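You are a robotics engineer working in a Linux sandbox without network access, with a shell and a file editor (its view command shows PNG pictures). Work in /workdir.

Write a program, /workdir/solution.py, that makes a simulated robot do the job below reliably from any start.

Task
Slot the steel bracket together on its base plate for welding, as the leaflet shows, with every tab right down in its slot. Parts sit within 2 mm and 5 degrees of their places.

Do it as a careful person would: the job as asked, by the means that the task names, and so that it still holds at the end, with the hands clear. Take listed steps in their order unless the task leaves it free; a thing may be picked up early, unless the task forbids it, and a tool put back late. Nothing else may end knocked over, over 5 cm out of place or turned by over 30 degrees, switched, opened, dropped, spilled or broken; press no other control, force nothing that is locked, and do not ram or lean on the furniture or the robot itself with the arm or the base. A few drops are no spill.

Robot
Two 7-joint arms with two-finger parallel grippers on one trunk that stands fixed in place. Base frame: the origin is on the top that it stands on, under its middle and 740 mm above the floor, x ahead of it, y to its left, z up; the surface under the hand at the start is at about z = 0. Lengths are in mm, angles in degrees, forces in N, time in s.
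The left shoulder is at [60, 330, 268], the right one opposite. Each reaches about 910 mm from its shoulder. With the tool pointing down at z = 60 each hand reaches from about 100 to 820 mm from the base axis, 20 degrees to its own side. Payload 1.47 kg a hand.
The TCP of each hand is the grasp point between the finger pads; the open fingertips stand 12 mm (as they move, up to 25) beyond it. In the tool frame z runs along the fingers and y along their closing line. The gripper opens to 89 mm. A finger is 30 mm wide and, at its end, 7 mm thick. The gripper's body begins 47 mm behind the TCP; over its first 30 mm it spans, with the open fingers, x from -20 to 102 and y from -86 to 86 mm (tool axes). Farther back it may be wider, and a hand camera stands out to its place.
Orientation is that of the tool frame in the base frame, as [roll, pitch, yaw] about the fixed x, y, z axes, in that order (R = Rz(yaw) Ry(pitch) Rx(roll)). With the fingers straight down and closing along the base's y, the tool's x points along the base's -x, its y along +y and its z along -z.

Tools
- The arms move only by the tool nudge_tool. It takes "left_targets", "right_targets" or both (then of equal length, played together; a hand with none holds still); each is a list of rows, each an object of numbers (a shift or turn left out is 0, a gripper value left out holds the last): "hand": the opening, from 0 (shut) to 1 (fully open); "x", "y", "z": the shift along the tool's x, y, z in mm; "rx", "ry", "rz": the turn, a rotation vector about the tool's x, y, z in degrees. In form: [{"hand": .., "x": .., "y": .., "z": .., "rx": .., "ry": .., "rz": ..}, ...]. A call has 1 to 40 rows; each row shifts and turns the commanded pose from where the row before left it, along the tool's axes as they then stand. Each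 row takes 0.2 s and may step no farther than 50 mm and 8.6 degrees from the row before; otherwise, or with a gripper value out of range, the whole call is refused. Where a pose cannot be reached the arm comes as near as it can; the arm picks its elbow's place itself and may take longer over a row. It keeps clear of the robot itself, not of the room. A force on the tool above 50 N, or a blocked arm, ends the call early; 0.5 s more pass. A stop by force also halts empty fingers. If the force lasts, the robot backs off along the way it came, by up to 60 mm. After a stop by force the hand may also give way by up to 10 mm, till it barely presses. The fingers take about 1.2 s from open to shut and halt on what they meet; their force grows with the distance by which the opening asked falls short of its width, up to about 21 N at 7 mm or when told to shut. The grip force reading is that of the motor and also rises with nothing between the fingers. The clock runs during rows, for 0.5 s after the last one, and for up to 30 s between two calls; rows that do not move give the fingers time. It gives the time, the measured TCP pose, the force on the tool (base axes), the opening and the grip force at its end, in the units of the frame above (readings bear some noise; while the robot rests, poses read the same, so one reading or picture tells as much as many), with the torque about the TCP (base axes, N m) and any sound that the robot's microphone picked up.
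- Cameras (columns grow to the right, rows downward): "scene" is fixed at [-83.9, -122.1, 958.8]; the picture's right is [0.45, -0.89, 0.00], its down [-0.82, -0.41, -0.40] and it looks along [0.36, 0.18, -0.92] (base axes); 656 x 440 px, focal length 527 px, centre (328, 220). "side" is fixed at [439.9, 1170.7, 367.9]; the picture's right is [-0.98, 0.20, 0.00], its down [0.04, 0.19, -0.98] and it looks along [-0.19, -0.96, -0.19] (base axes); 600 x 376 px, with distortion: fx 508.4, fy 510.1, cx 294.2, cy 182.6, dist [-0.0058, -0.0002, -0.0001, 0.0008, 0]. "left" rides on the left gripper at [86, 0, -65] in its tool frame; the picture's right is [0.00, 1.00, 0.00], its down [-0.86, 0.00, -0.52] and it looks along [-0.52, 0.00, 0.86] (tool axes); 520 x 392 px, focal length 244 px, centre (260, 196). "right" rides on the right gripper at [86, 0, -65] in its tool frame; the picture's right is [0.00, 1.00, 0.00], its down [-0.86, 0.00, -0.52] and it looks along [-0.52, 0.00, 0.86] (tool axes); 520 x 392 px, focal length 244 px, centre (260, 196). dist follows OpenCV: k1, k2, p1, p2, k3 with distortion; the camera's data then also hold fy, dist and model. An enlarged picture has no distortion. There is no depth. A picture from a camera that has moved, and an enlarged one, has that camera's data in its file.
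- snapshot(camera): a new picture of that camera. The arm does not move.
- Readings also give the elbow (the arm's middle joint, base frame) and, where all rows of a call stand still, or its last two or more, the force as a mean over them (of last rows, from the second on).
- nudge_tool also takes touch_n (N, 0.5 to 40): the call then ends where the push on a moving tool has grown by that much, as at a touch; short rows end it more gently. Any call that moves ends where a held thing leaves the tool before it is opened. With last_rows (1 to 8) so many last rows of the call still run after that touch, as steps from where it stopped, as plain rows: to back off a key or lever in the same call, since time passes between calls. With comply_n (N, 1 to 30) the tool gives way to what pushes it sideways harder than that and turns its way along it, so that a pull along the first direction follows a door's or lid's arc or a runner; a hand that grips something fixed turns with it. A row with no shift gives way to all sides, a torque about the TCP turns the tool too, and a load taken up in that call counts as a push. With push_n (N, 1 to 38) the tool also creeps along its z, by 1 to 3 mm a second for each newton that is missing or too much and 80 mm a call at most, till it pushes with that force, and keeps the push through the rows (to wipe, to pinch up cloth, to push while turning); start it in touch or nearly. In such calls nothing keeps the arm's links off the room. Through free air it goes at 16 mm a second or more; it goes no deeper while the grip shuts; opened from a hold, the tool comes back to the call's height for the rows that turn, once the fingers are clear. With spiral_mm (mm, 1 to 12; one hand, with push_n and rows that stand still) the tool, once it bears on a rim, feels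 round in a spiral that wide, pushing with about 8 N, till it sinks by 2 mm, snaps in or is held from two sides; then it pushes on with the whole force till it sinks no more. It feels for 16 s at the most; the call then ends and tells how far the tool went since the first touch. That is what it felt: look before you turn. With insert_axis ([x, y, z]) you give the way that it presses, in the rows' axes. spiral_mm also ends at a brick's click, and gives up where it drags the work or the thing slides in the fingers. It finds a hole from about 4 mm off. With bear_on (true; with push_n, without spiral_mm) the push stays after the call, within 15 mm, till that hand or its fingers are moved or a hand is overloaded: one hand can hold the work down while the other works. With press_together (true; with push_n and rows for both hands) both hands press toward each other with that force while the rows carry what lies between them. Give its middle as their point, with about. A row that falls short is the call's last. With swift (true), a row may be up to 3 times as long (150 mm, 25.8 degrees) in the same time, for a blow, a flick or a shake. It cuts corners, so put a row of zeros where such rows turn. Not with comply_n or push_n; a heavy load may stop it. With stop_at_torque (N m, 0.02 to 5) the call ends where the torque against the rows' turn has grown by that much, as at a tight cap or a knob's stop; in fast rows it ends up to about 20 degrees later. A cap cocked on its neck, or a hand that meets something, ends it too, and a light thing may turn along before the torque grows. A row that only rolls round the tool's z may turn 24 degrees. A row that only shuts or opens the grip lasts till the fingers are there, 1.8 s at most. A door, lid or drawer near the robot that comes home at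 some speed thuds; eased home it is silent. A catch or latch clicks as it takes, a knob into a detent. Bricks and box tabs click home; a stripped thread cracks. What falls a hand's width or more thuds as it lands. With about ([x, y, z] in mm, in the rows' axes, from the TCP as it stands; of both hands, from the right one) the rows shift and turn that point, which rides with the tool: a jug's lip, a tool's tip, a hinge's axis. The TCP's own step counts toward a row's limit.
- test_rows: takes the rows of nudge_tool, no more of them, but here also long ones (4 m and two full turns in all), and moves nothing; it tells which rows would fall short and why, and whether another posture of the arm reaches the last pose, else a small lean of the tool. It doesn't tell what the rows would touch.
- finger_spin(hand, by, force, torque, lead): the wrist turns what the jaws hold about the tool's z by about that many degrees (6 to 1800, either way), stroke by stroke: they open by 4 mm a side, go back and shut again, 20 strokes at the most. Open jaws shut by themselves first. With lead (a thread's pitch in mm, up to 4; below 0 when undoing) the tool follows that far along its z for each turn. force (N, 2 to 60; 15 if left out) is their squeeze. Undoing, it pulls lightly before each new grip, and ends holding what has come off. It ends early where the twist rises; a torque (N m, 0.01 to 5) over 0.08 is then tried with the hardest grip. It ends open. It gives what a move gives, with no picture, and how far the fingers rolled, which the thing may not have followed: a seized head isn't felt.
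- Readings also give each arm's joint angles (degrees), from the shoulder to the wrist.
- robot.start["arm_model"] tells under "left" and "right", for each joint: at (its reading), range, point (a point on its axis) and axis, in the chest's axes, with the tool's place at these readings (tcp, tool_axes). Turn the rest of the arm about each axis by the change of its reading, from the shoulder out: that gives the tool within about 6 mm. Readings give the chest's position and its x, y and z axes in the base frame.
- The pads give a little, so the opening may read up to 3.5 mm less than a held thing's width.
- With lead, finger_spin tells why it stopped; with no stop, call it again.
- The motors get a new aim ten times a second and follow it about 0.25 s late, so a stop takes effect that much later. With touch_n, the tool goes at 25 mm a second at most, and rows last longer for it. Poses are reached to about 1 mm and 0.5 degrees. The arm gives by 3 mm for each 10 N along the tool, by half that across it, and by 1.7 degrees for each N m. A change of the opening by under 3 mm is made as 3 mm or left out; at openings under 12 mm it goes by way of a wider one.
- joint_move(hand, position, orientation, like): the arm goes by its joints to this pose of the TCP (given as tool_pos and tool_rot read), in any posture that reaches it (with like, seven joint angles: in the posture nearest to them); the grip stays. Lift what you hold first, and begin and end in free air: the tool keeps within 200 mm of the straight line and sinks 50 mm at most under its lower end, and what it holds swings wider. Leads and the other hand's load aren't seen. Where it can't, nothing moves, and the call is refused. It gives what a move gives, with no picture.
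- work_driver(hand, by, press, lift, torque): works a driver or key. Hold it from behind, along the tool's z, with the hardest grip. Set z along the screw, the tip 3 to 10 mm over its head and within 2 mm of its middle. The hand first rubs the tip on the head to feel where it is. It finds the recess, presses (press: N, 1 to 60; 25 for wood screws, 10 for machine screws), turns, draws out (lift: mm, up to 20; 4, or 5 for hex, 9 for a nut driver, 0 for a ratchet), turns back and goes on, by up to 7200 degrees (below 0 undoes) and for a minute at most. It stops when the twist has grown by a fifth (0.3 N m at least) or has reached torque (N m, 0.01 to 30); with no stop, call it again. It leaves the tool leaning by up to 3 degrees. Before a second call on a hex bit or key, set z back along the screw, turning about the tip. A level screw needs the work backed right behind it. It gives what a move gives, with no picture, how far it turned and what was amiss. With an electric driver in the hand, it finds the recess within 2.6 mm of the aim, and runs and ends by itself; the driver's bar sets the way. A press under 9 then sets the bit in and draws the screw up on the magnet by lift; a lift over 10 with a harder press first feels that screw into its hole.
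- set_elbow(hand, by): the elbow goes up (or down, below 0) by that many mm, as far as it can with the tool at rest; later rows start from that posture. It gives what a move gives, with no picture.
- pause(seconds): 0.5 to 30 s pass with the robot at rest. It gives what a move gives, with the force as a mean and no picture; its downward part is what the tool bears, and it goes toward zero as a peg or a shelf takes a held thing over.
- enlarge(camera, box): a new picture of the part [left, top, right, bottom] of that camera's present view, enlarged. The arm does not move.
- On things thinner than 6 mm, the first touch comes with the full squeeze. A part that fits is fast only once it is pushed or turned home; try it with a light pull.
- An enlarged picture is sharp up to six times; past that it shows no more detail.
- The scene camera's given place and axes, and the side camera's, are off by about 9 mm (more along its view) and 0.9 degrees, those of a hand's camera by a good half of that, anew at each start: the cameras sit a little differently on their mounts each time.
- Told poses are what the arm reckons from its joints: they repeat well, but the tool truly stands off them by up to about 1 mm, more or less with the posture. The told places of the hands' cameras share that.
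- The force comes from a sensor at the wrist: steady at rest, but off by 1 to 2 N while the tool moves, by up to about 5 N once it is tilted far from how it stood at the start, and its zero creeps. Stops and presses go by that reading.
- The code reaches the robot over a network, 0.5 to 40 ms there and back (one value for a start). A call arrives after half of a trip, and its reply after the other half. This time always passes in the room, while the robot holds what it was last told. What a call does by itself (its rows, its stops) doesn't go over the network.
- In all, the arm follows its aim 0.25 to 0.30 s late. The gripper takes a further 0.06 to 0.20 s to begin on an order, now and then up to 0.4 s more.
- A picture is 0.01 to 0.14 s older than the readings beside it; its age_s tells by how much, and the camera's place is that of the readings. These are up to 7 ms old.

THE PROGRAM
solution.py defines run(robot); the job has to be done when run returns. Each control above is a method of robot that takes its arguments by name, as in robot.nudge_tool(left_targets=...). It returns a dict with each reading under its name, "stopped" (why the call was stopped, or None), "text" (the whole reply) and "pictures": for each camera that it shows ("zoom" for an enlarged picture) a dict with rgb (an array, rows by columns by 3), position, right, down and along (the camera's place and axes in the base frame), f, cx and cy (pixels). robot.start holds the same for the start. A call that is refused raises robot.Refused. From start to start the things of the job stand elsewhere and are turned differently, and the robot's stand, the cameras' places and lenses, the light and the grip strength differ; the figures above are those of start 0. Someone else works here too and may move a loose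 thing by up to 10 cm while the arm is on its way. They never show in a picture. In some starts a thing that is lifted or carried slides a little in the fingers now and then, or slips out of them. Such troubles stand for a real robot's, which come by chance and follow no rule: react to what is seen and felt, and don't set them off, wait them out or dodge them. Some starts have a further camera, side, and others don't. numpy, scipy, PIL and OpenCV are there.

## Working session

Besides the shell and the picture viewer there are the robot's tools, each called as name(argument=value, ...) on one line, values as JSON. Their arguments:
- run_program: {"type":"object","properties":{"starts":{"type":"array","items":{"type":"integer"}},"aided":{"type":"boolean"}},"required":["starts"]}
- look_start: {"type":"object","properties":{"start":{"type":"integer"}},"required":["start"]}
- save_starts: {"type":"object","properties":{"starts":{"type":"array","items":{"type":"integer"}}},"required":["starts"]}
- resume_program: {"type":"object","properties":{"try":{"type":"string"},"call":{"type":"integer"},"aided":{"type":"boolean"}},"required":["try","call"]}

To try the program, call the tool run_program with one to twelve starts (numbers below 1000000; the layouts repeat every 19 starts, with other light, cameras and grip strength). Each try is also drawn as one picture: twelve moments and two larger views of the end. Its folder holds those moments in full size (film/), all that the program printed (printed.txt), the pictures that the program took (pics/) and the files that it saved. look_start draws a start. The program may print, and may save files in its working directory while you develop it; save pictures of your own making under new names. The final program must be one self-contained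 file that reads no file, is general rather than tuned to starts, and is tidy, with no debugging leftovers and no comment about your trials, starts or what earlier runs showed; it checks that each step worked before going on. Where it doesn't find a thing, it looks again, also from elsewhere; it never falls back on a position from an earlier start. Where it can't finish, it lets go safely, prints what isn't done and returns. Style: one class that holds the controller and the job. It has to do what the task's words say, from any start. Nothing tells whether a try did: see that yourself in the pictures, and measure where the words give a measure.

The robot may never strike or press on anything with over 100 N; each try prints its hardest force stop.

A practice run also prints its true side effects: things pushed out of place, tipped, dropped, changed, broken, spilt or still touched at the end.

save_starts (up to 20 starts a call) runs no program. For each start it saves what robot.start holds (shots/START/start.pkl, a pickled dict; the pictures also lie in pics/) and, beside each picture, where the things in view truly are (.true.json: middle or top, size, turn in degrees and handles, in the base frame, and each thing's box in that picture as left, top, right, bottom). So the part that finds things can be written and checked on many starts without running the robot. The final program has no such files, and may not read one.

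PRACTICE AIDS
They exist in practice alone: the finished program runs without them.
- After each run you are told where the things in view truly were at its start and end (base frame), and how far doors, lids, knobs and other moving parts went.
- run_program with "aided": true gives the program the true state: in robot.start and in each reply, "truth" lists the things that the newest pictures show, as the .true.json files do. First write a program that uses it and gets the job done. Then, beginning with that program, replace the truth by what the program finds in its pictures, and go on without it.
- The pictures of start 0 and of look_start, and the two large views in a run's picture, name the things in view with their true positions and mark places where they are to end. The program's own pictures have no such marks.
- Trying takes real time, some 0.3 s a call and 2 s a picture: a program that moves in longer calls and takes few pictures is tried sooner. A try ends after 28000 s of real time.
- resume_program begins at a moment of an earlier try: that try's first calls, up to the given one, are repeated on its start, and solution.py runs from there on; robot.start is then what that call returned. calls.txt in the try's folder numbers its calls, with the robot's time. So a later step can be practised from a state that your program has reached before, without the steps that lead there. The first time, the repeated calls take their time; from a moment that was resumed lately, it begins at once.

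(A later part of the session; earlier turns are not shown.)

```bash
cd /workdir && cat src/a_geometry.py src/b_parts.py src/b2_hand.py
```

```text
"""Fits up the steel bracket on its base plate: long web, cross ribs, end plates, top plate, round boss.

Every part is found by fitting its edge model to pictures of the hand cameras, which are first calibrated on
the base plate. A held part is lined up with its slots in one picture that shows both, and eased down by touch.
Lengths are in mm, angles in degrees, forces in N; poses are 4 x 4 matrices.
"""
from functools import lru_cache
from heapq import heappop, heappush
from itertools import combinations, count, islice, product
from operator import itemgetter
from types import SimpleNamespace

import cv2
import numpy as np
from scipy.ndimage import gaussian_filter1d, maximum_filter
from scipy.optimize import least_squares
from scipy.spatial import ConvexHull
from scipy.spatial.transform import Rotation

first_of = itemgetter(0)

# ---------------------------------------------------------------- poses


def pose(place=(0, 0, 0), turn=None):
    T = np.eye(4)
    T[:3, 3] = place
    if turn is not None:
        T[:3, :3] = turn
    return T


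def posed(place=(0, 0, 0), roll=0.0, pitch=0.0, yaw=0.0):
    return pose(place, Rotation.from_euler("xyz", [roll, pitch, yaw], degrees=True).as_matrix())


def twist(v):
    return pose(v[:3], Rotation.from_rotvec(np.array(v[3:], float), degrees=True).as_matrix())


def untwist(T):
    return np.r_[T[:3, 3], Rotation.from_matrix(T[:3, :3]).as_rotvec(degrees=True)]


def inv(T):
    return pose(-T[:3, :3].T @ T[:3, 3], T[:3, :3].T)


def apply(T, points):
    return np.asarray(points, float) @ T[:3, :3].T + T[:3, 3]


def raised(T, by):
    return pose((0, 0, by)) @ T


def yaw_of(T):
    return float(np.degrees(np.arctan2(T[1, 0], T[0, 0])))


def levelled(T, height):
    return posed((*T[:2, 3], height), yaw=yaw_of(T))


def lean_of(T):
    """How far a tool is from pointing straight down."""
    return float(np.degrees(np.arccos(np.clip(-T[2, 2], -1, 1))))


def wrap(angle):
    return (angle + 180) % 360 - 180


def apart(A, B):
    """The level distance between two poses."""
    return float(np.linalg.norm(A[:2, 3] - B[:2, 3]))


def alike(A, B, within):
    """Whether two poses differ by less than this many mm and degrees."""
    return np.abs(untwist(inv(A) @ B)).max() < within


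# ---------------------------------------------------------------- edge models

CELL = 0.25


def box(x, y, width, height):
    return [(x + a * width / 2, y + b * height / 2) for a, b in ((-1, -1), (1, -1), (1, 1), (-1, 1))]


def circle(x, y, diameter, sides=36):
    turns = np.arange(sides) * 2 * np.pi / sides
    return list(zip(x + diameter / 2 * np.cos(turns), y + diameter / 2 * np.sin(turns)))


def mirrored(half):
    return half + [(-u, v) for u, v in reversed(half)]


def tab(middle, width, length=8.5, chamfer=1.5):
    a, b = middle - width / 2, middle + width / 2
    return [(a, 0), (a, chamfer - length), (a + chamfer, -length),
            (b - chamfer, -length), (b, chamfer - length), (b, 0)]


def loop_edges(loop, low, high, spacing):
    """Points on the edges of a drawn-out loop: place, direction, normals of both faces, and whether it is sharp."""
    sides = np.roll(loop, -1, 0) - loop
    lengths = np.linalg.norm(sides, axis=1)
    sides = sides / lengths[:, None]
    normals = np.c_[sides[:, 1], -sides[:, 0]]

    def spread(length):
        count = max(1, int(length / spacing))
        return (np.arange(count) + 0.5) / count * length

    rows = []
    for i, corner in enumerate(loop):
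        for level, up in ((low, -1), (high, 1)):
            rows += [[*(corner + s * sides[i]), level, *sides[i], 0, *normals[i], 0, 0, 0, up, 1]
                     for s in spread(lengths[i])]
        sharp = normals[i] @ normals[i - 1] < 0.93
        rows += [[*corner, low + s, 0, 0, 1, *normals[i], 0, *normals[i - 1], 0, sharp] for s in spread(high - low)]
    return rows


def prism(loops, low, high, upright=False, spacing=1.5):
    """An outline with holes, drawn out between two levels along z (along y when upright)."""
    loops = [np.array(loop, float) for loop in loops]
    axes = [0, 2, 1] if upright else [0, 1, 2]
    corner, far = np.r_[loops[0].min(0), low], np.r_[loops[0].max(0), high]
    solid = np.zeros(np.ceil((far - corner)[1::-1] / CELL).astype(int) + 1, np.uint8)
    cv2.fillPoly(solid, [np.round((loop - corner[:2]) / CELL * 16).astype(np.int32) for loop in loops], 1, shift=4)
    gap = cv2.distanceTransform(1 - solid, cv2.DIST_L2, 5) * CELL
    solid = cv2.erode(solid, np.ones((3, 3), np.uint8), borderValue=0) > 0
    rows = []
    for k, loop in enumerate(loops):
        anticlockwise = cv2.contourArea(loop.astype(np.float32), True) > 0
        rows += loop_edges(loop if anticlockwise == (k == 0) else loop[::-1], low, high, spacing)
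    columns = [start + axis for start in (0, 3, 6, 9) for axis in axes] + [12]
    return SimpleNamespace(axes=axes, corner=corner, far=far, solid=solid, gap=gap, edges=np.array(rows)[:, columns])


def model(name, prisms, **facts):
    edges = np.concatenate([p.edges for p in prisms])
    points = edges[:, :3]
    middle = (points.min(0) + points.max(0)) / 2
    return SimpleNamespace(name=name, prisms=prisms, points=points, tangents=edges[:, 3:6],
                           faces=(edges[:, 6:9], edges[:, 9:12]), sharp=edges[:, 12] > 0, middle=middle,
                           radius=np.linalg.norm(points - middle, axis=1).max(),
                           corners=points[ConvexHull(points).vertices], **facts)


def distance_to(part, T, points):
    """How far each of the points is from the part at T."""
    points, gaps = apply(inv(T), points), []
    for p in part.prisms:
        near = np.clip(points[:, p.axes], p.corner, p.far)
        cells = np.round((near[:, :2] - p.corner[:2]) / CELL).astype(int)
        gaps.append(np.hypot(p.gap[cells[:, 1], cells[:, 0]], np.linalg.norm(points[:, p.axes] - near, axis=1)))
    return np.min(gaps, 0)


def overlaps(part, T, others, share=0.15):
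    """Whether the part at T would reach well into the bench, or with this share of it into any of the others."""
    points = apply(T, (part.points - 2.8 * sum(part.faces))[part.sharp])
    return points[:, 2].min() < -3 or any(np.mean(distance_to(*other, points) == 0) > share for other in others)


def hidden_by(part, T, points, eye):
    """Which of the points the part at T hides from the eye."""
    points, eye = apply(inv(T), points), apply(inv(T), eye)
    hidden = np.zeros(len(points), bool)
    for p in part.prisms:
        start = points[:, p.axes]
        ray = eye[p.axes] - start
        ray[np.abs(ray) < 1e-9] = 1e-9
        a, b = (p.corner + 0.15 - start) / ray, (p.far - 0.15 - start) / ray
        enter, leave = np.maximum(np.minimum(a, b).max(1), 0), np.minimum(np.maximum(a, b).min(1), 1)
        through = enter < leave
        steps = enter[through, None] + (leave - enter)[through, None] * np.linspace(0, 1, 40)
        inside = start[through, None, :2] + steps[..., None] * ray[through, None, :2]
        cells = np.round((inside - p.corner[:2]) / CELL).astype(int)
        hidden[through] |= p.solid[cells[..., 1], cells[..., 0]].any(1)
    return hidden


def visible(part, T, eye, others, above):
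    """Indices of the part's edge points, higher than the given level of the part, that show from the eye."""
    sight = apply(inv(T), eye) - part.points
    a, b = ((sight * face).sum(1) > 0 for face in part.faces)
    points = apply(T, part.points)
    keep = np.flatnonzero(np.where(part.sharp, a | b, a ^ b) & (part.points[:, 2] > above))
    for other, place in [(part, T), *others]:
        keep = keep[~hidden_by(other, place, points[keep], eye)]
    return keep


# ---------------------------------------------------------------- the parts
# A part's origin is the middle of the face that it stands on when fitted; the base plate's is on its top.
# rest: height of the origin where the part is kept; cover: level of the part up to which it is hidden there;
# grip: usual place along the part and height of the fingertips; stages: heights over the seat at which it meets
# the work, from the first on; seats: in the base plate's frame; pinches: the pairs of opposite faces that fingers
# can close on, the usual pair first.


def pinch(middle, width, patch, leans, roll=180, pitch=0):
    """Opposite faces this far apart, with the size of the patch that both pads touch, for fingers that come
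    with this roll and pitch and may lean that far about their closing line."""
    return SimpleNamespace(frame=posed(middle, roll, pitch), width=width, patch=patch, leans=leans)


def on_edge(middle, width, length):
    """The top and bottom edges of an upright plate, for fingers that come towards its face."""
    return [pinch(middle, width, (length, 6), 45, -90, pitch) for pitch in (0, 180)]


SLOT = 6.7
BASE = model("base plate", [prism(
    [box(0, 0, 190, 130)] + [box(a * 48, 0, 20.7, SLOT) for a in (-1, 1)]
    + [hole for a in (-1, 1) for b in (-1, 1)
       for hole in (box(a * 25, b * 32, SLOT, 20.7), box(a * 74, b * 19, SLOT, 14.7), circle(a * 58, b * 49, 11, 18))],
    -10, 0, spacing=2.0)], rest=10.0, cover=-3, turn_step=2)
WEB = model("long web", [prism([mirrored(
    tab(48, 20) + [(70, 0), (70, 30), (40, 60), (29.9, 60), (28.4, 58.5), (28.4, 29.5), (21.6, 29.5), (21.6, 58.5),
                   (20.1, 60)])], -3, 3, upright=True)],
    rest=14.8, cover=11, turn_step=3, weight=3.5, grip=(0, 34), stages=(8.5,), seats=[posed()],
    pinches=[pinch((0, 0, 30), 6, (140, 60), 180), *on_edge((0, 0, 30), 60, 72)])
RIB = model("cross rib", [prism([mirrored(
    [(3.4, 30.5), (3.4, 1.5), (4.9, 0)] + tab(32, 20) + [(50, 0), (50, 12), (27, 60), (10, 60), (10, 66), (8.5, 67.5)]
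)], -3, 3, upright=True)],
    rest=14.8, cover=11, turn_step=4, weight=2.3, grip=(-23, 29), stages=(60, 29.5, 8.5),
    seats=[posed((a * 25, 0, 0), yaw=90) for a in (-1, 1)],
    pinches=[pinch((0, 0, 30), 6, (100, 60), 180), *on_edge((0, 0, 33.75), 67.5, 22),
             *on_edge((-26, 0, 25.75), 68.5, 22), *on_edge((26, 0, 25.75), 68.5, 22)])
END = model("end plate", [prism([mirrored(tab(19, 14) + [(32, 0), (32, 28), (24, 36)])], -3, 3, True, 1.0)],
            rest=14.8, cover=11, turn_step=4, weight=1.0, grip=(-23, 13), stages=(8.5,),
            seats=[posed((a * 74, 0, 0), yaw=90) for a in (-1, 1)],
            pinches=[pinch((0, 0, 18), 6, (64, 36), 180), *on_edge((-19, 0, 13.75), 44.5, 12),
                     *on_edge((19, 0, 13.75), 44.5, 12), *(pinch((0, 0, 14), 64, (28, 6), 45, -90, p) for p in (-90, 90))])
TOP = model("top plate", [prism(
    [box(0, 0, 92, 56), box(-25, 0, SLOT, 20.7), box(25, 0, SLOT, 20.7), circle(0, 0, 18.7)], 0, 8)],
    rest=12.0, cover=2, turn_step=3, weight=2.9, grip=(0, -8), stages=(7.5,), seats=[posed((0, 0, 60))],
    pinches=[pinch((0, 0, 4), 56, (92, 8), 45), *(pinch((0, 0, 4), 8, (92, 56), 90, -90, p) for p in (0, 180))])
BOSS = model("round boss", [prism([circle(0, 0, 32, 72), circle(0, 0, 12.6)], 0, 21.3),
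                            prism([circle(0, 0, 18), circle(0, 0, 12)], -7, 0)],
             rest=7.0, cover=2, turn_step=180, weight=1.3, grip=(0, 3), stages=(7,), seats=[posed((0, 0, 68))],
             pinches=[pinch((0, 0, 10.6), 32, (1, 21), 180)])
PARTS = (WEB, RIB, END, TOP, BOSS)


def clamps(length):
    return [prism([box(side * (length / 2 + 7.5), 0, 15, 22)], 0, 3, spacing=2.0) for side in (-1, 1)]


def rack(length, grooves):
    """A wooden rack with grooves 50 mm apart."""
    edge = 25 * grooves - 5
    walls = [-edge, *(50 * k - 25 * (grooves - 1) + side for k in range(grooves) for side in (-3.75, 3.75)), edge]
    lands = [prism([box(0, (a + b) / 2, length, b - a)], 0, 24, spacing=2.0) for a, b in zip(walls[::2], walls[1::2])]
    return model("rack", lands + clamps(length), rest=0.0, cover=8, turn_step=3)


FIXTURES = (rack(150, 3), rack(110, 2),
            model("block", [prism([box(0, 0, 70, 36)], 0, 12)] + clamps(70), rest=0.0, cover=1, turn_step=4))


def turns_of(part, step=15):
    """The turns about its upright axis that leave a part the same."""
    return [posed(yaw=yaw) for yaw in range(0, 360, step if part is BOSS else 180)]


def off_seat(part, seat, T):
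    """How far a part at T is from a seat: sideways, in height and in angle."""
    miss = min((untwist(inv(seat @ turn) @ T) for turn in turns_of(part)), key=lambda miss: abs(miss[5]))
    return np.linalg.norm(miss[:2]), abs(miss[2]), np.linalg.norm(miss[3:5] if part is BOSS else miss[3:])
# ---------------------------------------------------------------- the hand and its grips

MOUNT = pose((86, 0, -65), np.array([[0, 1, 0], [-0.8559, 0, -0.5171], [-0.5171, 0, 0.8559]]).T)
BODY_HULLS = [list(product((-40, 40), (-55, 55), (-60, -280))), list(product((20, 104), (-25, 25), (-45, -100)))]
WAY_IN = (0, 7, 16, 28, 45)


def tip_length(opening):
    """How far the fingertips stand beyond the TCP."""
    return np.sqrt(55 ** 2 - (opening / 2 - 9) ** 2) - 30


def finger_hulls(opening, grow=0.0):
    """Convex bodies round the fingers and their links, in the tool's frame."""
    tip, inner, outer = tip_length(opening) + grow / 2, opening / 2, opening / 2 + grow
    finger = [(inner, tip), (outer + 7, tip), (outer + 14, tip - 8), (inner, tip - 45), (outer + 14, tip - 45)]
    links = [(inner, tip - 36), (outer + 20, tip - 34), (0, -55), (outer + 43, -55), (outer + 25, -77)]
    return [[(x, side * y, z) for x in (-15 - grow, 15 + grow) for y, z in shape]
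            for side in (-1, 1) for shape in (finger, links)]


@lru_cache(maxsize=None)
def hand_shape(opening):
    """Points all over the hand, and the planes that bound each of its convex bodies."""
    hulls = [ConvexHull(corners) for corners in finger_hulls(opening) + BODY_HULLS]
    lines = [hull.points[list(pair)] for hull in hulls
             for pair in {pair for face in hull.simplices for pair in combinations(sorted(face), 2)}]
    points = [np.linspace(a, b, int(np.linalg.norm(a - b) / (4 if max(a[2], b[2]) > -40 else 9)) + 2) for a, b in lines]
    return np.concatenate(points), [hull.equations for hull in hulls]


def swept(tool, opening, backs=(0,)):
    """Points all over the hand, at these distances back from a tool pose."""
    return np.concatenate([apply(tool, hand_shape(opening)[0] - (0, 0, back)) for back in backs])


def gap_to_things(things, points):
    gaps = [50.0]
    for thing, T in things:
        near = np.linalg.norm(points - apply(T, thing.middle), axis=1) < thing.radius + 10
        if near.any():
            gaps.append(distance_to(thing, T, points[near]).min())
    return min(gaps)


def gap_to_hand(tool, opening, points):
    points = apply(inv(tool), points)
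    return min((points @ planes[:, :3].T + planes[:, 3]).max(1).min() for planes in hand_shape(opening)[1])


def make_grip(part, tips, width, cost, pads=(0, 0, -12)):
    """A grip: the tool's pose in the part's frame, where the pads bear, and whether it does for fitting the part."""
    tool = tips @ pose((0, 0, -tip_length(width)))
    fits = tool[2, 2] < -0.85 and abs(tool[1, 1]) > 0.99 and (part is BOSS or apply(inv(tool), part.middle)[0] > -3)
    if fits:
        earlier = PARTS[:[p.name for p in PARTS].index(part.name) + 1]
        work = [(BASE, pose())] + [(p, seat) for p in earlier for seat in p.seats if seat is not part.seats[0]]
        fits = gap_to_things(work, swept(part.seats[0] @ tool, width + 10)) > 2.5
        cost += lean_of(tool) / 25
    return SimpleNamespace(tool=tool, width=width, cost=cost, fits=fits, pads=inv(tool) @ tips @ pose(pads))


def grips_by(part, faces):
    """The grips on a pair of faces that can bear the part however it is turned."""
    xs, zs = (np.linspace(-size / 2, size / 2, int(size) + 1) for size in faces.patch)
    patch = apply(faces.frame, [(x, 0, z) for x in xs for z in zs])
    if faces.width < 10:
        patch = patch[distance_to(part, pose(), patch) == 0]
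    for lean in range(-faces.leans, min(faces.leans, 179) + 1, 15):
        aim = faces.frame @ posed(pitch=lean)
        places, middle = apply(inv(aim), patch)[:, ::2], apply(inv(aim), part.middle)[::2]
        for offset in range(-48, 49, 8 if faces.width < 10 else 4):
            strip = places[np.abs(places[:, 0] - offset) < 14]
            for depth in ((16, 22, 29) if faces.width < 10 else (5.5, 7.5, 10, 16)) if len(strip) else ():
                tip = strip[:, 1].min() + depth
                touch = strip[strip[:, 1] < tip - 0.4]
                centre = touch.mean(0)
                hold = 42 * np.linalg.norm(touch - centre, axis=1).mean()
                strain = part.weight * np.linalg.norm(centre - middle) / (hold + 1)
                if strain < 0.45 and hold > 80:
                    cost = 0.5 + 3 * strain + 4 / (tip - centre[1] + 2) + abs(centre[0] - offset) / 12
                    yield make_grip(part, aim @ pose((offset, 0, tip)), faces.width, cost,
                                    (centre[0] - offset, 0, centre[1] - tip))


@lru_cache(maxsize=None)
def grips_of(name):
    """All grips on a part, the usual one first."""
    part = next(part for part in PARTS if part.name == name)
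    usual = make_grip(part, posed((part.grip[0], 0, part.grip[1]), roll=180), part.pinches[0].width, 0)
    grips = [grip for faces in part.pinches for grip in grips_by(part, faces)
             if gap_to_things([(part, pose())], swept(grip.tool, grip.width + 4)) > 1.5]
    return [usual, *sorted(grips, key=lambda grip: grip.cost)]


def takeovers(part, tool, width):
    """Grips by which the other hand can take over, and then fit, a part that is held with this tool pose."""
    shut, leaving = swept(tool, width), swept(tool, width + 10, WAY_IN[::2])
    for grip, turn in product([grip for grip in grips_of(part.name) if grip.fits], turns_of(part, 90)):
        taker = turn @ grip.tool
        if (gap_to_hand(taker, grip.width, shut) > 3 and gap_to_hand(taker, grip.width, leaving) > 3
                and gap_to_hand(tool, width, swept(taker, grip.width + 12, WAY_IN[::2])) > 3):
            yield turn, grip
```

```bash
cd /workdir && cat src/c_vision.py; cat dev/debug.py
```

```text
# ---------------------------------------------------------------- pictures


def make_view(picture, camera, blind=()):
    """A picture with the pose of its camera; blind lists convex bodies (their corners) that block the sight."""
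    rgb = np.asarray(picture["rgb"], np.float32)
    view = SimpleNamespace(rgb=rgb, camera=camera, f=picture["f"], field=edge_field(rgb),
                           centre=np.array([picture["cx"], picture["cy"]]) - 0.5,
                           clear=np.zeros(rgb.shape[:2], np.uint8))
    view.clear[4:-4, 4:-4] = 1
    return blinded(view, blind)


def blinded(view, bodies):
    """The view without what these convex bodies cover."""
    clear = view.clear.copy()
    for corners in bodies:
        depths = apply(inv(view.camera), corners)[:, 2] - 10
        ahead, behind = np.flatnonzero(depths > 0), np.flatnonzero(depths <= 0)
        cuts = [corners[a] + (corners[b] - corners[a]) * depths[a] / (depths[a] - depths[b])
                for a, b in product(ahead, behind)]
        if len(ahead):
            pixels = project(view, [*corners[ahead], *cuts])
            cv2.fillConvexPoly(clear, cv2.convexHull(np.round(pixels).astype(np.int32)), 0)
    return SimpleNamespace(**{**vars(view), "clear": clear})


def project(view, points):
    seen = apply(inv(view.camera), points)
    return view.centre + view.f * seen[..., :2] / np.maximum(seen[..., 2:], 5.0)


def sample(image, pixels, how=cv2.INTER_LINEAR):
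    grid = pixels if pixels.ndim == 3 else pixels[None]
    values = cv2.remap(image, grid.astype(np.float32), None, how)
    return values if pixels.ndim == 3 else values[0]


def edge_field(rgb, blur=0.9):
    """Per pixel, the direction across the nearest edge as a vector of twice its angle, of length 1 when clear."""
    smooth = cv2.GaussianBlur(rgb, (0, 0), blur)
    gx, gy = cv2.Sobel(smooth, -1, 1, 0) / 8, cv2.Sobel(smooth, -1, 0, 1) / 8
    xx, yy, xy = (cv2.GaussianBlur((a * b).sum(2), (0, 0), 0.7) for a, b in ((gx, gx), (gy, gy), (gx, gy)))
    power = xx + yy
    return np.dstack([xx - yy, 2 * xy]) / (power + 6 * np.median(power[power > 0]) + 4)[..., None]


def doubled(normals):
    return np.stack([normals[..., 0] ** 2 - normals[..., 1] ** 2, 2 * normals[..., 0] * normals[..., 1]], -1)


def outline(view, part, T, others=(), above=-np.inf):
    """The part's edge points in the picture: their indices, their pixels and the normals across the edges."""
    keep = visible(part, T, view.camera[:3, 3], others, above)
    if len(keep) == 0:
        return keep, np.zeros((0, 2)), np.zeros((0, 2))
    pixels = project(view, apply(T, part.points[keep]))
    along = project(view, apply(T, part.points[keep] + 0.1 * part.tangents[keep])) - pixels
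    length = np.linalg.norm(along, axis=1)
    good = (sample(view.clear, pixels, cv2.INTER_NEAREST) > 0) & (length > 0.3 * np.median(length))
    return keep[good], pixels[good], along[good, ::-1] * (1, -1) / length[good, None]


def support(views, part, T, others=(), above=-np.inf, least=0.08):
    """How well the pictures bear out the part at T: near 1 with every edge there, near 0 with none.

    Edges of the rarer direction count for half, however few they are. least is the share of the part's edges
    that has to be in sight for a full score.
    """
    total = count = 0
    for view in views:
        keep, pixels, normals = outline(view, part, T, others, above)
        if len(keep):
            found = (sample(view.field, pixels) * doubled(normals)).sum(1)
            weights = (normals @ np.linalg.eigh(normals.T @ normals)[1]) ** 2
            total += len(keep) * np.mean(found @ weights / (weights.sum(0) + 0.5))
            count += len(keep)
    return float(total / max(count, least * part.sharp.sum()))


def edges_across(view, pixels, normals, reach):
    """Offsets and strengths of the four clearest colour steps along each normal."""
    offsets = np.arange(-np.ceil(reach) - 3, np.ceil(reach) + 3.1, 0.5)
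    strip = pixels[:, None] + offsets[:, None] * normals[:, None]
    strip = np.clip(strip, 2, np.array(view.clear.shape[::-1]) - 3)
    profile = np.mean([sample(view.rgb, strip + s * normals[:, None, ::-1] * (1, -1)) for s in range(-2, 3)], 0)
    slope = np.linalg.norm(gaussian_filter1d(profile, 1.6, axis=1, order=1, mode="nearest"), axis=2) * 2
    before, here, after = slope[:, :-2], slope[:, 1:-1], slope[:, 2:]
    noise = float(np.clip(np.percentile(slope, 20), 0.4, 1.2))
    peak = (here > before) & (here >= after) & (here > 2.5 * noise) & (np.abs(offsets[1:-1]) <= reach)
    place = offsets[1:-1] + np.clip(0.25 * (before - after) / np.minimum(before - 2 * here + after, -1e-6), -1, 1)
    strength = np.where(peak, here, 0)
    strength /= strength + 0.35 * strength.max(1, keepdims=True) + 4 * noise
    best = np.argsort(-strength, 1)[:, :4]
    return np.take_along_axis(place, best, 1), np.take_along_axis(strength, best, 1)


def fit(views, part, guess, slack, reach, others=(), above=-np.inf, start=None):
    """Moves the part's model onto the edges in the pictures.

    slack is how far the guess may be off along and about the part's axes, reach how far an edge is looked for.
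    """
    slack = np.array(slack, float)
    shift = np.zeros(6) if start is None else untwist(inv(guess) @ start)
    for span in (reach, reach / 2, reach / 4, 0, 0):
        T, rows = guess @ twist(shift), []
        for view in views:
            keep, pixels, normals = outline(view, part, T, others, above)
            if len(keep) == 0:
                continue
            width = max(span * view.f / np.linalg.norm(T[:3, 3] - view.camera[:3, 3]), 2.5)
            slope = [((project(view, apply(guess @ twist(shift + 0.01 * e), part.points[keep])) - pixels)
                      * normals).sum(1) / 0.01 for e in np.eye(6)]
            rows.append((np.transpose(slope), np.full(len(keep), width), *edges_across(view, pixels, normals, width)))
        if not rows:
            break
        slope, widths, places, strengths = (np.concatenate(column) for column in zip(*rows))
        step = np.zeros(6)
        for narrow in np.repeat([0.6, 0.45, 0.33, 0.25], 3):
            sigma = (widths * narrow)[:, None]
            miss = places - (slope @ step)[:, None]
            pull = strengths * np.exp(-0.5 * (miss / sigma) ** 2)
            pull /= (pull.sum(1, keepdims=True) + 0.15) * 4 * sigma ** 2
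            step += np.linalg.solve(slope.T @ (slope * pull.sum(1)[:, None]) + np.diag(slack ** -2),
                                    slope.T @ (pull * miss).sum(1) - (shift + step) / slack ** 2)
        shift += step
    return guess @ twist(shift)


def from_above(view, area, z, cell):
    """The picture as seen from straight above on the plane at height z, and where it is valid."""
    xs, ys = np.arange(area[0], area[1], cell), np.arange(area[2], area[3], cell)
    pixels = project(view, np.stack([*np.meshgrid(xs, ys), np.full((len(ys), len(xs)), z)], -1))
    scale = cell * view.f / max(view.camera[2, 3] - z, 50)
    rgb = cv2.GaussianBlur(view.rgb, (0, 0), 0.35 * scale) if scale > 1.5 else view.rgb
    return sample(rgb, pixels), sample(view.clear, pixels, cv2.INTER_NEAREST)


def candidates(views, part, rest, area, most, cell=1.25):
    """The likeliest poses of a part that rests in the area (x from, to, y from, to), by its level top edges."""
    upward = np.maximum(part.faces[0][:, 2], part.faces[1][:, 2]) > 0.99
    tops = np.flatnonzero(upward & (np.abs(part.tangents[:, 2]) < 0.01) & part.sharp)
    heights = np.round(part.points[tops, 2], 1)
    layers = []
    for height in np.unique(heights):
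        total, seen = 0, 0
        for view in views:
            rgb, valid = from_above(view, area, rest + height, cell)
            valid = cv2.erode(valid, np.ones((5, 5), np.uint8))[..., None].astype(np.float32)
            if valid.any():
                total, seen = total + edge_field(rgb, 0.7) * valid, seen + valid
        if np.ndim(total):
            layers.append((tops[heights == height], total / np.maximum(seen, 1)))
    if not layers:
        return []
    half = int(np.linalg.norm(part.points[tops, :2], axis=1).max() / cell) + 2
    yaws, scores = np.arange(0, 180, part.turn_step), []
    for yaw in yaws:
        turn, score = posed(yaw=yaw), 0
        for members, field in layers:
            column, row = (np.round(apply(turn, part.points[members])[:, :2] / cell).astype(int) + half).T
            wanted = -doubled(apply(turn, part.tangents[members]))
            for channel in (0, 1):
                kernel = np.zeros((2 * half + 1, 2 * half + 1), np.float32)
                np.add.at(kernel, (row, column), wanted[:, channel])
                score = score + cv2.filter2D(field[..., channel], -1, kernel, borderType=cv2.BORDER_CONSTANT)
        scores.append(score)
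    best, turns = np.max(scores, 0), np.argmax(scores, 0)
    rows, columns = np.nonzero(best == maximum_filter(best, 7))
    order = np.argsort(-best[rows, columns])[:most]
    return [posed((area[0] + c * cell, area[2] + r * cell, rest), yaw=yaws[turns[r, c]])
            for r, c in zip(rows[order], columns[order])]


def strange_heights(views, known, area, cell):
    """A map of how high unknown things on the bench may stand: the wider they are, the higher."""
    seen = bare = False
    for view in views:
        view = blinded(view, [apply(T, 1.15 * thing.corners - 0.15 * thing.middle) for thing, T in known])
        rgb, valid = from_above(view, area, 0, cell)
        hue = rgb / (rgb.sum(2, keepdims=True) + 30)
        seen = seen | (valid > 0)
        bare = bare | (valid > 0) & (np.linalg.norm(hue - np.median(hue[valid > 0], 0), axis=2) < 0.07)
    inward = cv2.distanceTransform(np.uint8(seen & ~bare), cv2.DIST_L2, 3) * cell
    return np.clip(3 * (inward - 8), 0, 200)


def strange_edges(view, known):
    """For each of eight directions, the distance in pixels to the nearest edge that no known thing accounts for."""
    smooth = cv2.GaussianBlur(view.rgb, (0, 0), 1.0).astype(np.uint8)
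    edges = (cv2.Canny(smooth, 8, 20, L2gradient=True) > 0) & (np.linalg.norm(view.field, axis=2) > 0.35)
    strange = view.clear.copy()
    for thing, T in known:
        radius = int(1.5 + 1.3 * view.f / np.linalg.norm(T[:3, 3] - view.camera[:3, 3]))
        for column, row in outline(view, thing, T, known)[1]:
            cv2.circle(strange, (round(column), round(row)), radius, 0, -1)
    angle = np.degrees(np.arctan2(view.field[..., 1], view.field[..., 0]))
    return np.array([cv2.distanceTransform(np.uint8(~(edges & (strange > 0) & (np.abs(wrap(angle - 45 * k)) < 45))),
                                           cv2.DIST_L2, 3) for k in range(8)])


def match(view, gaps, part, chosen, turns, middles, tolerance):
    """For many poses at once, how many of the chosen edge points fall near edges; seen edge-on, they count less."""
    to_camera, points = inv(view.camera).astype(np.float32), np.float32(part.points[chosen] - part.middle)
    turns, middles = to_camera[:3, :3] @ turns, middles @ to_camera[:3, :3].T + to_camera[:3, 3]
    eye = -np.einsum("nij,ni->nj", turns, middles)
    a, b = (eye @ np.float32(face[chosen].T) > (points * face[chosen]).sum(1) for face in part.faces)
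    x, y, z = np.moveaxis(turns @ points.T + middles[..., None], 1, 0)
    dx, dy, dz = np.moveaxis(turns @ np.float32(part.tangents[chosen].T), 1, 0)
    z = np.maximum(z, 10)
    x, y = x / z, y / z
    direction = np.rint(np.arctan2(dx - x * dz, y * dz - dy) * np.float32(8 / np.pi)).astype(np.int32) % 8
    column = np.clip(x * view.f + float(view.centre[0] + 0.5), 0, gaps.shape[2] - 1).astype(np.int32)
    row = np.clip(y * view.f + float(view.centre[1] + 0.5), 0, gaps.shape[1] - 1).astype(np.int32)
    near = np.maximum(1 - (gaps[direction, row, column] * z / (view.f * tolerance)) ** 2, 0)
    shows = a | b
    x, y = ((v - v.mean(1, keepdims=True)) * z for v in (x, y))
    breadth = np.maximum((x * x).mean(1) * (y * y).mean(1) - (x * y).mean(1) ** 2, 1) ** 0.125
    return breadth * (near * shows).sum(1) / (shows.sum(1) + 1)


def relief(known, corner, size):
    """Maps, a cell to the mm, of the least and the greatest height of the known things near each place."""
    xs = np.arange(size)
    places, heights = np.stack(np.meshgrid(corner[0] + xs, corner[1] + xs), -1), np.zeros((size, size), np.float32)
    for thing, T in known:
        near = np.linalg.norm(places - T[:2, 3], axis=2) < thing.radius
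        for level in np.arange(3, apply(T, thing.points)[:, 2].max(), 3) if near.any() else ():
            inside = distance_to(thing, T, np.c_[places[near], np.full(near.sum(), level)]) == 0
            heights[near] = np.maximum(heights[near], level * inside)
    return cv2.erode(heights, np.ones((5, 5))), cv2.dilate(heights, np.ones((9, 9))) + 3


def strewn(views, part, known, site, spread, most=12):
    """The likeliest poses of a part that has fallen round the site, however it lies or leans."""
    random = np.random.default_rng(len(views))
    gaps = [strange_edges(view, known) for view in views]
    sharp = random.permutation(np.flatnonzero(part.sharp))
    corner, size = site[:2] - spread - 90, 2 * (spread + 90)
    low, high = relief(known, corner, size)

    def score(turns, middles, tolerance, chosen, looks):
        x, y, z = np.moveaxis(turns @ np.float32(part.points[chosen] - part.middle).T + middles[..., None], 1, 0)
        cells = tuple(np.clip(v - np.float32(start), 0, size - 1).astype(np.int32) for v, start in zip((y, x), corner[::-1]))
        sunk = np.clip(low[cells] - z - tolerance / 2, 0, 5).mean(1)
        aloft = np.clip((z - high[cells]).min(1) - tolerance, 0, 20)
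        seen = sum(match(*pair, part, chosen, turns, middles, tolerance) for pair in zip(views[:looks], gaps))
        return seen / (1 + sunk + aloft / 20)

    def scores(turns, middles, tolerance, points=80, looks=len(views)):
        turns, middles = np.float32(turns), np.float32(middles)
        return np.concatenate([score(turns[k:k + 4000], middles[k:k + 4000], tolerance, sharp[:points], looks)
                               for k in range(0, len(turns), 4000)])

    def jiggled(sizes):
        return Rotation.from_rotvec(random.normal(size=(len(sizes), 3)) * np.radians(sizes)[:, None])

    draws = 40 * spread ** 2 + 50000
    sides = Rotation.from_euler("xz", np.c_[90 * random.integers(4, size=draws), random.uniform(0, 360, draws)], True)
    turns = (jiggled(random.choice([3, 12, 35], draws)) * sides).as_matrix()
    lowest = np.min(np.float32(turns[:, 2]) @ np.float32(part.points[sharp[:40]] - part.middle).T, 1)
    floor = np.where(random.random(draws) < 0.8, random.choice([0, 0, 10, 24], draws), random.uniform(0, 85, draws))
    middles = np.c_[site[:2] + random.uniform(-spread, spread, (draws, 2)), floor - lowest]
    merit = scores(turns, middles, 7, 40, 2)
    for keep, tolerance in ((20000, 7), (3000, 6), (1500, 5), (700, 4), (300, 3), (150, 2.5), (100, 2)):
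        best = np.argsort(-merit)[:20 * keep]
        shapes = np.c_[middles[best] / 6, 4 * np.abs(turns[best, :, 2]), 4 * np.abs(turns[best, :, 0]) * (part is not BOSS)]
        best = best[np.sort(np.unique(np.round(shapes), axis=0, return_index=True)[1])][:keep]
        turns, middles = turns[best], middles[best]
        merit = scores(turns, middles, tolerance)
        for _ in range(20000 // keep - 1):
            size_of_step = tolerance * random.uniform(0.1, 0.8, len(best))
            tried = ((jiggled(size_of_step * 90 / part.radius)).as_matrix() @ turns,
                     middles + random.normal(size=(len(best), 3)) * size_of_step[:, None])
            new = scores(*tried, tolerance)
            better = new > merit
            turns[better], middles[better], merit[better] = tried[0][better], tried[1][better], new[better]
    found = []
    for k in np.argsort(-merit):
        T = pose(middles[k], turns[k]) @ pose(-part.middle)
        if len(found) < most and all(distance_to(part, other, apply(T, part.points)).mean() > 1.2 for other in found):
            found.append(T)
    return found


def recognise(views, part, known, site, spread, guesses):
    """The pose that the pictures bear out best for a part that has fallen round the site, with its score first."""
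    def best_of(poses):
        poses = [fit(views, part, T, (4, 4, 4, 6, 6, 6), 3, known) for T in poses]
        return max(((support(views, part, T, known, least=0.5), T) for T in poses if not overlaps(part, T, known)),
                   key=first_of, default=(0, None))

    area = np.repeat(site[:2], 2) + np.tile((-1, 1), 2) * (spread + part.radius)
    score, T = best_of([*guesses, *candidates(views, part, part.rest, area, 4),
                        *strewn(views, part, known, site, spread)])
    if T is not None:
        about = part.pinches[0].frame[:3, 3]
        score, T = best_of([T @ posed(about, *flip) @ pose(-about) for flip in ((0, 0), (180, 0), (0, 180))])
    if part is TOP and T is not None and T[2, 2] < 0:
        T = T @ posed(2 * part.middle, roll=180)
    return score, T


import pickle, os  #DBG
np.set_printoptions(precision=2, suppress=True, linewidth=250)
_NAMES = {'slotted base plate': BASE, 'long web': WEB, 'cross rib': RIB, 'end plate': END, 'top plate': TOP, 'round boss': BOSS}
_MID = {'base plate': -5, 'long web': 25.75, 'cross rib': 29.5, 'end plate': 13.75, 'top plate': 4, 'round boss': 7.5}
_S = SimpleNamespace(n=0, truth=[], time=0)
def _fmt(x):
    if isinstance(x, np.ndarray) and x.shape == (4, 4):
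        return str(np.r_[x[:3, 3], Rotation.from_matrix(x[:3, :3]).as_euler('xyz', degrees=True)])
    if isinstance(x, float): return f'{x:.2f}'
    return str(x)
def _log(self, *a):
    with open('log.txt', 'a') as f: f.write(f'{_S.time:.0f} ' + ' '.join(_fmt(x) for x in a).replace('\n', ' ') + '\n')
def _note(self, reply):
    _S.time = reply.get('time', _S.time)
    if reply.get('truth'): _S.truth = reply['truth']
    for k in reply:
        if 'sound' in k or 'hear' in k: _log(self, 'SOUND', k, reply[k])
def _true(self, part, T):
    c = apply(T, part.middle)
    ts = [t for t in _S.truth if _NAMES.get(t['name']) is part]
    if not ts: return ('-',)
    t = min(ts, key=lambda t: np.linalg.norm(c - t['centre']))
    return int(np.linalg.norm(c - t['centre'])), c - t['centre'], round(wrap(2 * (yaw_of(T) - t['yaw'])) / 2, 1), t['tilt']
def _keep(self, view, picture, hand):
    _S.n += 1; view.n = _S.n
    os.makedirs('v', exist_ok=True)
    pickle.dump(dict(picture=picture, clear=view.clear, tool=hand.tool, mount=hand.mount, opening=hand.opening, hand=hand.name, base=self.base, truth=_S.truth,
                     hold=hand.load.hold if hand.load else None, fixtures=[([f is g for g in FIXTURES].index(True), T) for f, T in self.fixtures], loose=[(i.part.name, i.T, i.score) for i in self.loose], fitted=[(p.name, T) for p, T in self.fitted]), open(f'v/{_S.n:03d}.pkl', 'wb'))
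def _show(self, view, items, s=2):
    im = cv2.resize(np.clip(view.rgb * (0.7 + 0.3 * view.clear[..., None]) + np.array([40, 0, 0]) * (1 - view.clear[..., None]), 0, 255).astype(np.uint8), None, fx=s, fy=s, interpolation=cv2.INTER_CUBIC)
    cols = [(255, 0, 0), (0, 255, 0), (255, 255, 0), (255, 0, 255), (0, 255, 255), (255, 128, 0)]
    for k, it in enumerate(items):
        for u, v in outline(view, *it)[1]:
            cv2.circle(im, (int(((u + .5) * s - .5) * 16), int(((v + .5) * s - .5) * 16)), 14, cols[k % 6], -1, cv2.LINE_AA, 4)
    cv2.imwrite(f'v/{view.n:03d}.jpg', im[:, :, ::-1])
BracketFitter.log, BracketFitter.note_truth, BracketFitter.true, BracketFitter.keep, BracketFitter.show = _log, _note, _true, _keep, _show

def _event(self, hand):
    r = self.robot.snapshot(camera='scene'); a = r.get('truth', [])
    r = self.robot.snapshot(camera=hand.name); a = a + [t for t in r.get('truth', []) if t not in a]
    _log(self, 'EVENT', *[(t['name'], t['centre'], t['yaw'], t['tilt']) for t in a if t['name'] in _NAMES and np.linalg.norm(np.array(t['centre'][:2]) - hand.tool[:2, 3]) < 130 and t['name'] != 'slotted base plate'])
BracketFitter.event = _event

_DROP = SimpleNamespace(names=DROPS, done=set(), pending=False, rng=None)
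def _sabotage(self, hand, rows, options):
    """Practice only: opens the fingers part way along a lift or carry, to get a fallen part to practise on."""
    D = _DROP
    if D.rng is None: D.rng = np.random.default_rng(int(self.robot.start['pictures']['scene']['rgb'].sum()) + SEED)
    if isinstance(D.names, int): D.names = tuple(D.rng.choice(7, D.names, replace=False))
    if not hand.load or options or len(rows) < 5 or 'hand' in rows[0]: return rows
    key = len(self.fitted)
    if key not in D.names or key in D.done: return rows
    lift = hand.tool[2, 3] < 100
    if lift and D.rng.random() < 0.65: return rows
    D.done.add(key); D.pending = True
    n = int(D.rng.uniform(0.35 if lift else 0.1, 1) * (len(rows) - 2))
    return rows[:n] + [dict(r, hand=min((hand.load.width + 25) / 88, 1)) for r in rows[n:n + 3]] + [STILL] * 4
def _sabotaged(self, hand):
    if _DROP.pending:
        _DROP.pending = False
        _log(self, 'FORCED', hand.load.part.name, hand.tool)
        self.robot.nudge_tool(**{hand.name + '_targets': [{'hand': 0}]})
        hand.opening = 0
BracketFitter.sabotage, BracketFitter.sabotaged = _sabotage, _sabotaged

_come_to = BracketFitter.come_to
_NOGRIP = set()
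def _come(self, item):
    key = len(self.fitted)
    if item.views and key not in _NOGRIP and _DROP.names:
        _NOGRIP.add(key)
        if lean_of(item.T @ posed(roll=180)) > 5 and _DROP.rng.random() < NOGRIP:
            _log(self, 'no grip (forced)')
            return None
    return _come_to(self, item)
BracketFitter.come_to = _come
```

```bash
cd /workdir && sed -n 282,310p src/d_controller.py; cat dev/ed.py; cat dev/story.py; cat dev/summ.py; ls runs | tail -30; ls runs | wc -l
```

```text
            self.find_base(hand)
        for fixture in FIXTURES:
            if all(fixture is not known for known, _ in self.fixtures):
                self.fixtures += [(fixture, T) for score, T in self.spot(fixture, 3)[:1] if score > 0.45]
        for part in PARTS:
            wanted = len(self.free_seats(part))
            for score, T in self.spot(part, 6)[:wanted + 1] if wanted else ():
                if score > 0.3 and not overlaps(part, T, self.things()):
                    self.loose.append(SimpleNamespace(part=part, T=T, score=score, views=[]))
        self.heights = strange_heights(self.survey_views, self.things(), MAPPED, MAP_CELL)

    def confirm(self, hand, item):
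        """Corrects the pose of a loose part by a close look from where the hand is; tells whether it is there."""
        part = item.part
        view = self.look_closely(hand, apply(item.T, part.middle), part.radius + 6)
        if item.views:
            T = fit([*item.views, view], part, item.T, (3, 3, 3, 3, 3, 3), 2.5, self.things())
            T = fit([view], part, T, (1, 1, 1, 0.3, 0.3, 0.3), 2, self.things())
            score = support([view], part, T, self.things())
        else:
            T = fit([view], part, item.T, (3, 3, 0.3, 0.4, 0.2, 2), 3, above=part.cover)
            score, T = support([view], part, T, above=part.cover), levelled(T, part.rest)
        self.log("confirm", view.n, part.name, score, T, self.true(part, T))  #DBG
        self.show(view, [(part, T, self.things())])  #DBG
        if score > (0.4 if item.views else 0.55):
            item.T = T
            return True
        return False

class Ed:
    def __init__(s,path='/workdir/src/d_controller.py'): s.p=path; s.d=open(path).read()
    def rep(s,old,new):
        assert s.d.count(old)==1,(s.d.count(old),old)
        s.d=s.d.replace(old,new)
    def between(s,a,b,new):
        i=s.d.index(a); j=s.d.index(b,i) if b else len(s.d); s.d=s.d[:i]+new+s.d[j:]
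    def save(s): open(s.p,'w').write(s.d)
import sys,re,glob
# compact story: only the episodes round a mishap
keys=('FORCED','EVENT','search ','verify','drag','grip ','take_over',' meet [','measure','no way','no grip','SOUND')
w=int(sys.argv[2]) if len(sys.argv)>2 else 150
for d in sorted(glob.glob(f'/workdir/runs/{sys.argv[1]}'),key=lambda d:int(d.split('start')[-1])):
    print('==',d.split('/')[-1]); ep=[]; last=None
    def flush():
        global ep
        if len(ep)>2 or (ep and 'measure' not in ep[-1]):
            for l in ep[:int(sys.argv[3]) if len(sys.argv)>3 else 14]: print(l[:w])
        ep=[]
    for l in open(d+'/log.txt'):
        if ' short ' not in l and any(k in l for k in keys+tuple(sys.argv[4:])):
            l=re.sub(r'-?\d+\.\d*',lambda m:(f'{float(m.group()):.0f}' if abs(float(m.group()))>=3 else f'{float(m.group()):.1f}' if abs(float(m.group()))>=1 or m.group()[0]=='-' else m.group()[:4]),l.strip())
            l=re.sub(r'\s+',' ',l).replace('array','').replace('np.float64','').replace("'","")
            if 'no way' in l and last and 'no way' in last: continue
            last=l; ep.append(l)
            if 'measure' in l: flush()
    flush()
import sys,re,glob
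for d in sorted(sum((glob.glob(f'/workdir/runs/{a}*') for a in sys.argv[1:]),[]),key=lambda d:(d.split('_')[0],int(d.split('start')[-1]))):
    try: L=open(d+'/log.txt').read().splitlines()
    except OSError: print(d,'no log'); continue
    conf=[float(re.search(r' (-?\d\.\d\d) \[',l).group(1)) for l in L if ' confirm ' in l]
    sb=[float(l.split()[3]) for l in L if '    base ' in l]
    sh=[float(re.search(r'held (-?\d\.\d\d)',l).group(1)) for l in L if ' sight ' in l]
    stops=[l for l in L if ' play ' in l and not l.endswith('None')]
    odd=[l for l in stops if 'as much as was asked' not in l and 'it sank' not in l]
    print(d.split('/')[-1],'confirm',sorted(conf)[:3],'base',sorted(sb)[:2],'held',sorted(sh)[:3],'touches',len(stops)-len(odd),'spirals',sum('spiral_mm' in l for l in L),'noway',sum('no way' in l for l in L),'cal',[l.split()[-1] for l in L if ' calibrate ' in l])
    for l in odd+[l for l in L if 'SOUND' in l or 'EVENT' in l]: print('     ',re.sub(r"\{.*\}","",l)[:230])
    sl={}
    for l in L:
        m=re.search(r'sight (\d+) (\w+ \w+) held (\S+) \[([^]]*)\] \((\d+)',l)
        if m:
            sh=[float(x) for x in m.group(4).split()]
            if max(map(abs,sh))>2 or int(m.group(5))>2:
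                key=(m.group(2),round(sh[2]/2),round(sh[4]/2),int(m.group(5))>2)
                if key not in sl: sl[key]=1; print('      slide',l.split()[0],m.group(1),m.group(2),m.group(3),sh[0],sh[2],sh[4],'err',m.group(5))
014_start12
014_start13
014_start14
014_start15
014_start16
014_start17
014_start18
014_start19
014_start20
014_start21
014_start22
014_start23
015_start0
016_start0
016_start1
016_start15
016_start19
016_start2
016_start21
016_start22
016_start3
017_start10
017_start11
017_start4
017_start5
017_start6
017_start7
017_start8
017_start9
018_start4
63
```

```bash
cd /workdir && grep -h -B4 -A2 "blocked" runs/01[4-8]*/log.txt | cut -c1-260 | head -70; grep -c blocked runs/01[4-8]*/log.txt | grep -v ":0"
```

```text
695    play right 4 {} [ 158.6 -214.2   36.9  180.    15.   105.3] [0.17 0.5  0.  ] 32.00 None
698    play right 12 {} [ 158.7 -214.7   96.4  179.9   14.9  105.3] [ 0.09 -0.02 -0.43] 57.30 None
698 FORCED round boss [ 158.7 -214.7   96.4  179.9   14.9  105.3]
698 EVENT ('round boss', [125.0, -228.0, 16.0], 114.0, 90)
702    play right 11 {} [ 161.8 -222.2  174.6 -179.9   -6.3  107.9] [ 0.3  0.1 -0.3] 88.80 stopped in row 7 (right hand): the arm was blocked (arm near the robot's body); the commanded pose is now the measured one
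707    play right 22 {} [ 207.7 -243.   190.7  179.8   -1.1  -28.8] [ 0.15  0.   -0.25] 88.80 None
707       short right [ 117.75 -253.56  190.65 -180.     -1.   -138.  ] right hand would fall short: row 18, 19, 20, 21, 22, 23, 24, 25, 26, 27, 28, 29, 30, 31, 32, 33 (row 18: the arm would meet the robot's body; short by
--
783    play right 4 {} [ 150.2 -224.6   36.8 -179.9   14.6  105.7] [ 0.23 -0.43  0.07] 31.90 None
787    play right 15 {} [ 150.  -224.9  118.1  180.    14.5  105.6] [ 0.12 -0.26 -0.08] 57.10 None
787 FORCED round boss [ 150.  -224.9  118.1  180.    14.5  105.6]
787 EVENT ('round boss', [229.0, -208.0, 15.0], 103.0, 180)
792    play right 10 {} [ 155.2 -233.8  170.5  180.    -7.1  102.1] [ 18.2   5.3 -14.1] 83.50 stopped in row 6 (right hand): the arm was blocked (arm near the robot's body); the commanded pose is now the measured one
797    play right 21 {} [ 199.1 -247.7  196.9 -179.8   -1.1  -21.1] [ 0.01  0.07 -0.12] 88.30 None
797       short right [ 107.33 -262.26  190.65  180.     -1.   -141.  ] right hand would fall short: row 16, 17, 18, 19, 20, 21, 22, 23, 24, 25, 26, 27, 29, 30, 31, 32 (row 16: the arm would meet the robot's body; short by
runs/016_start3/log.txt:1
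runs/017_start8/log.txt:1
```

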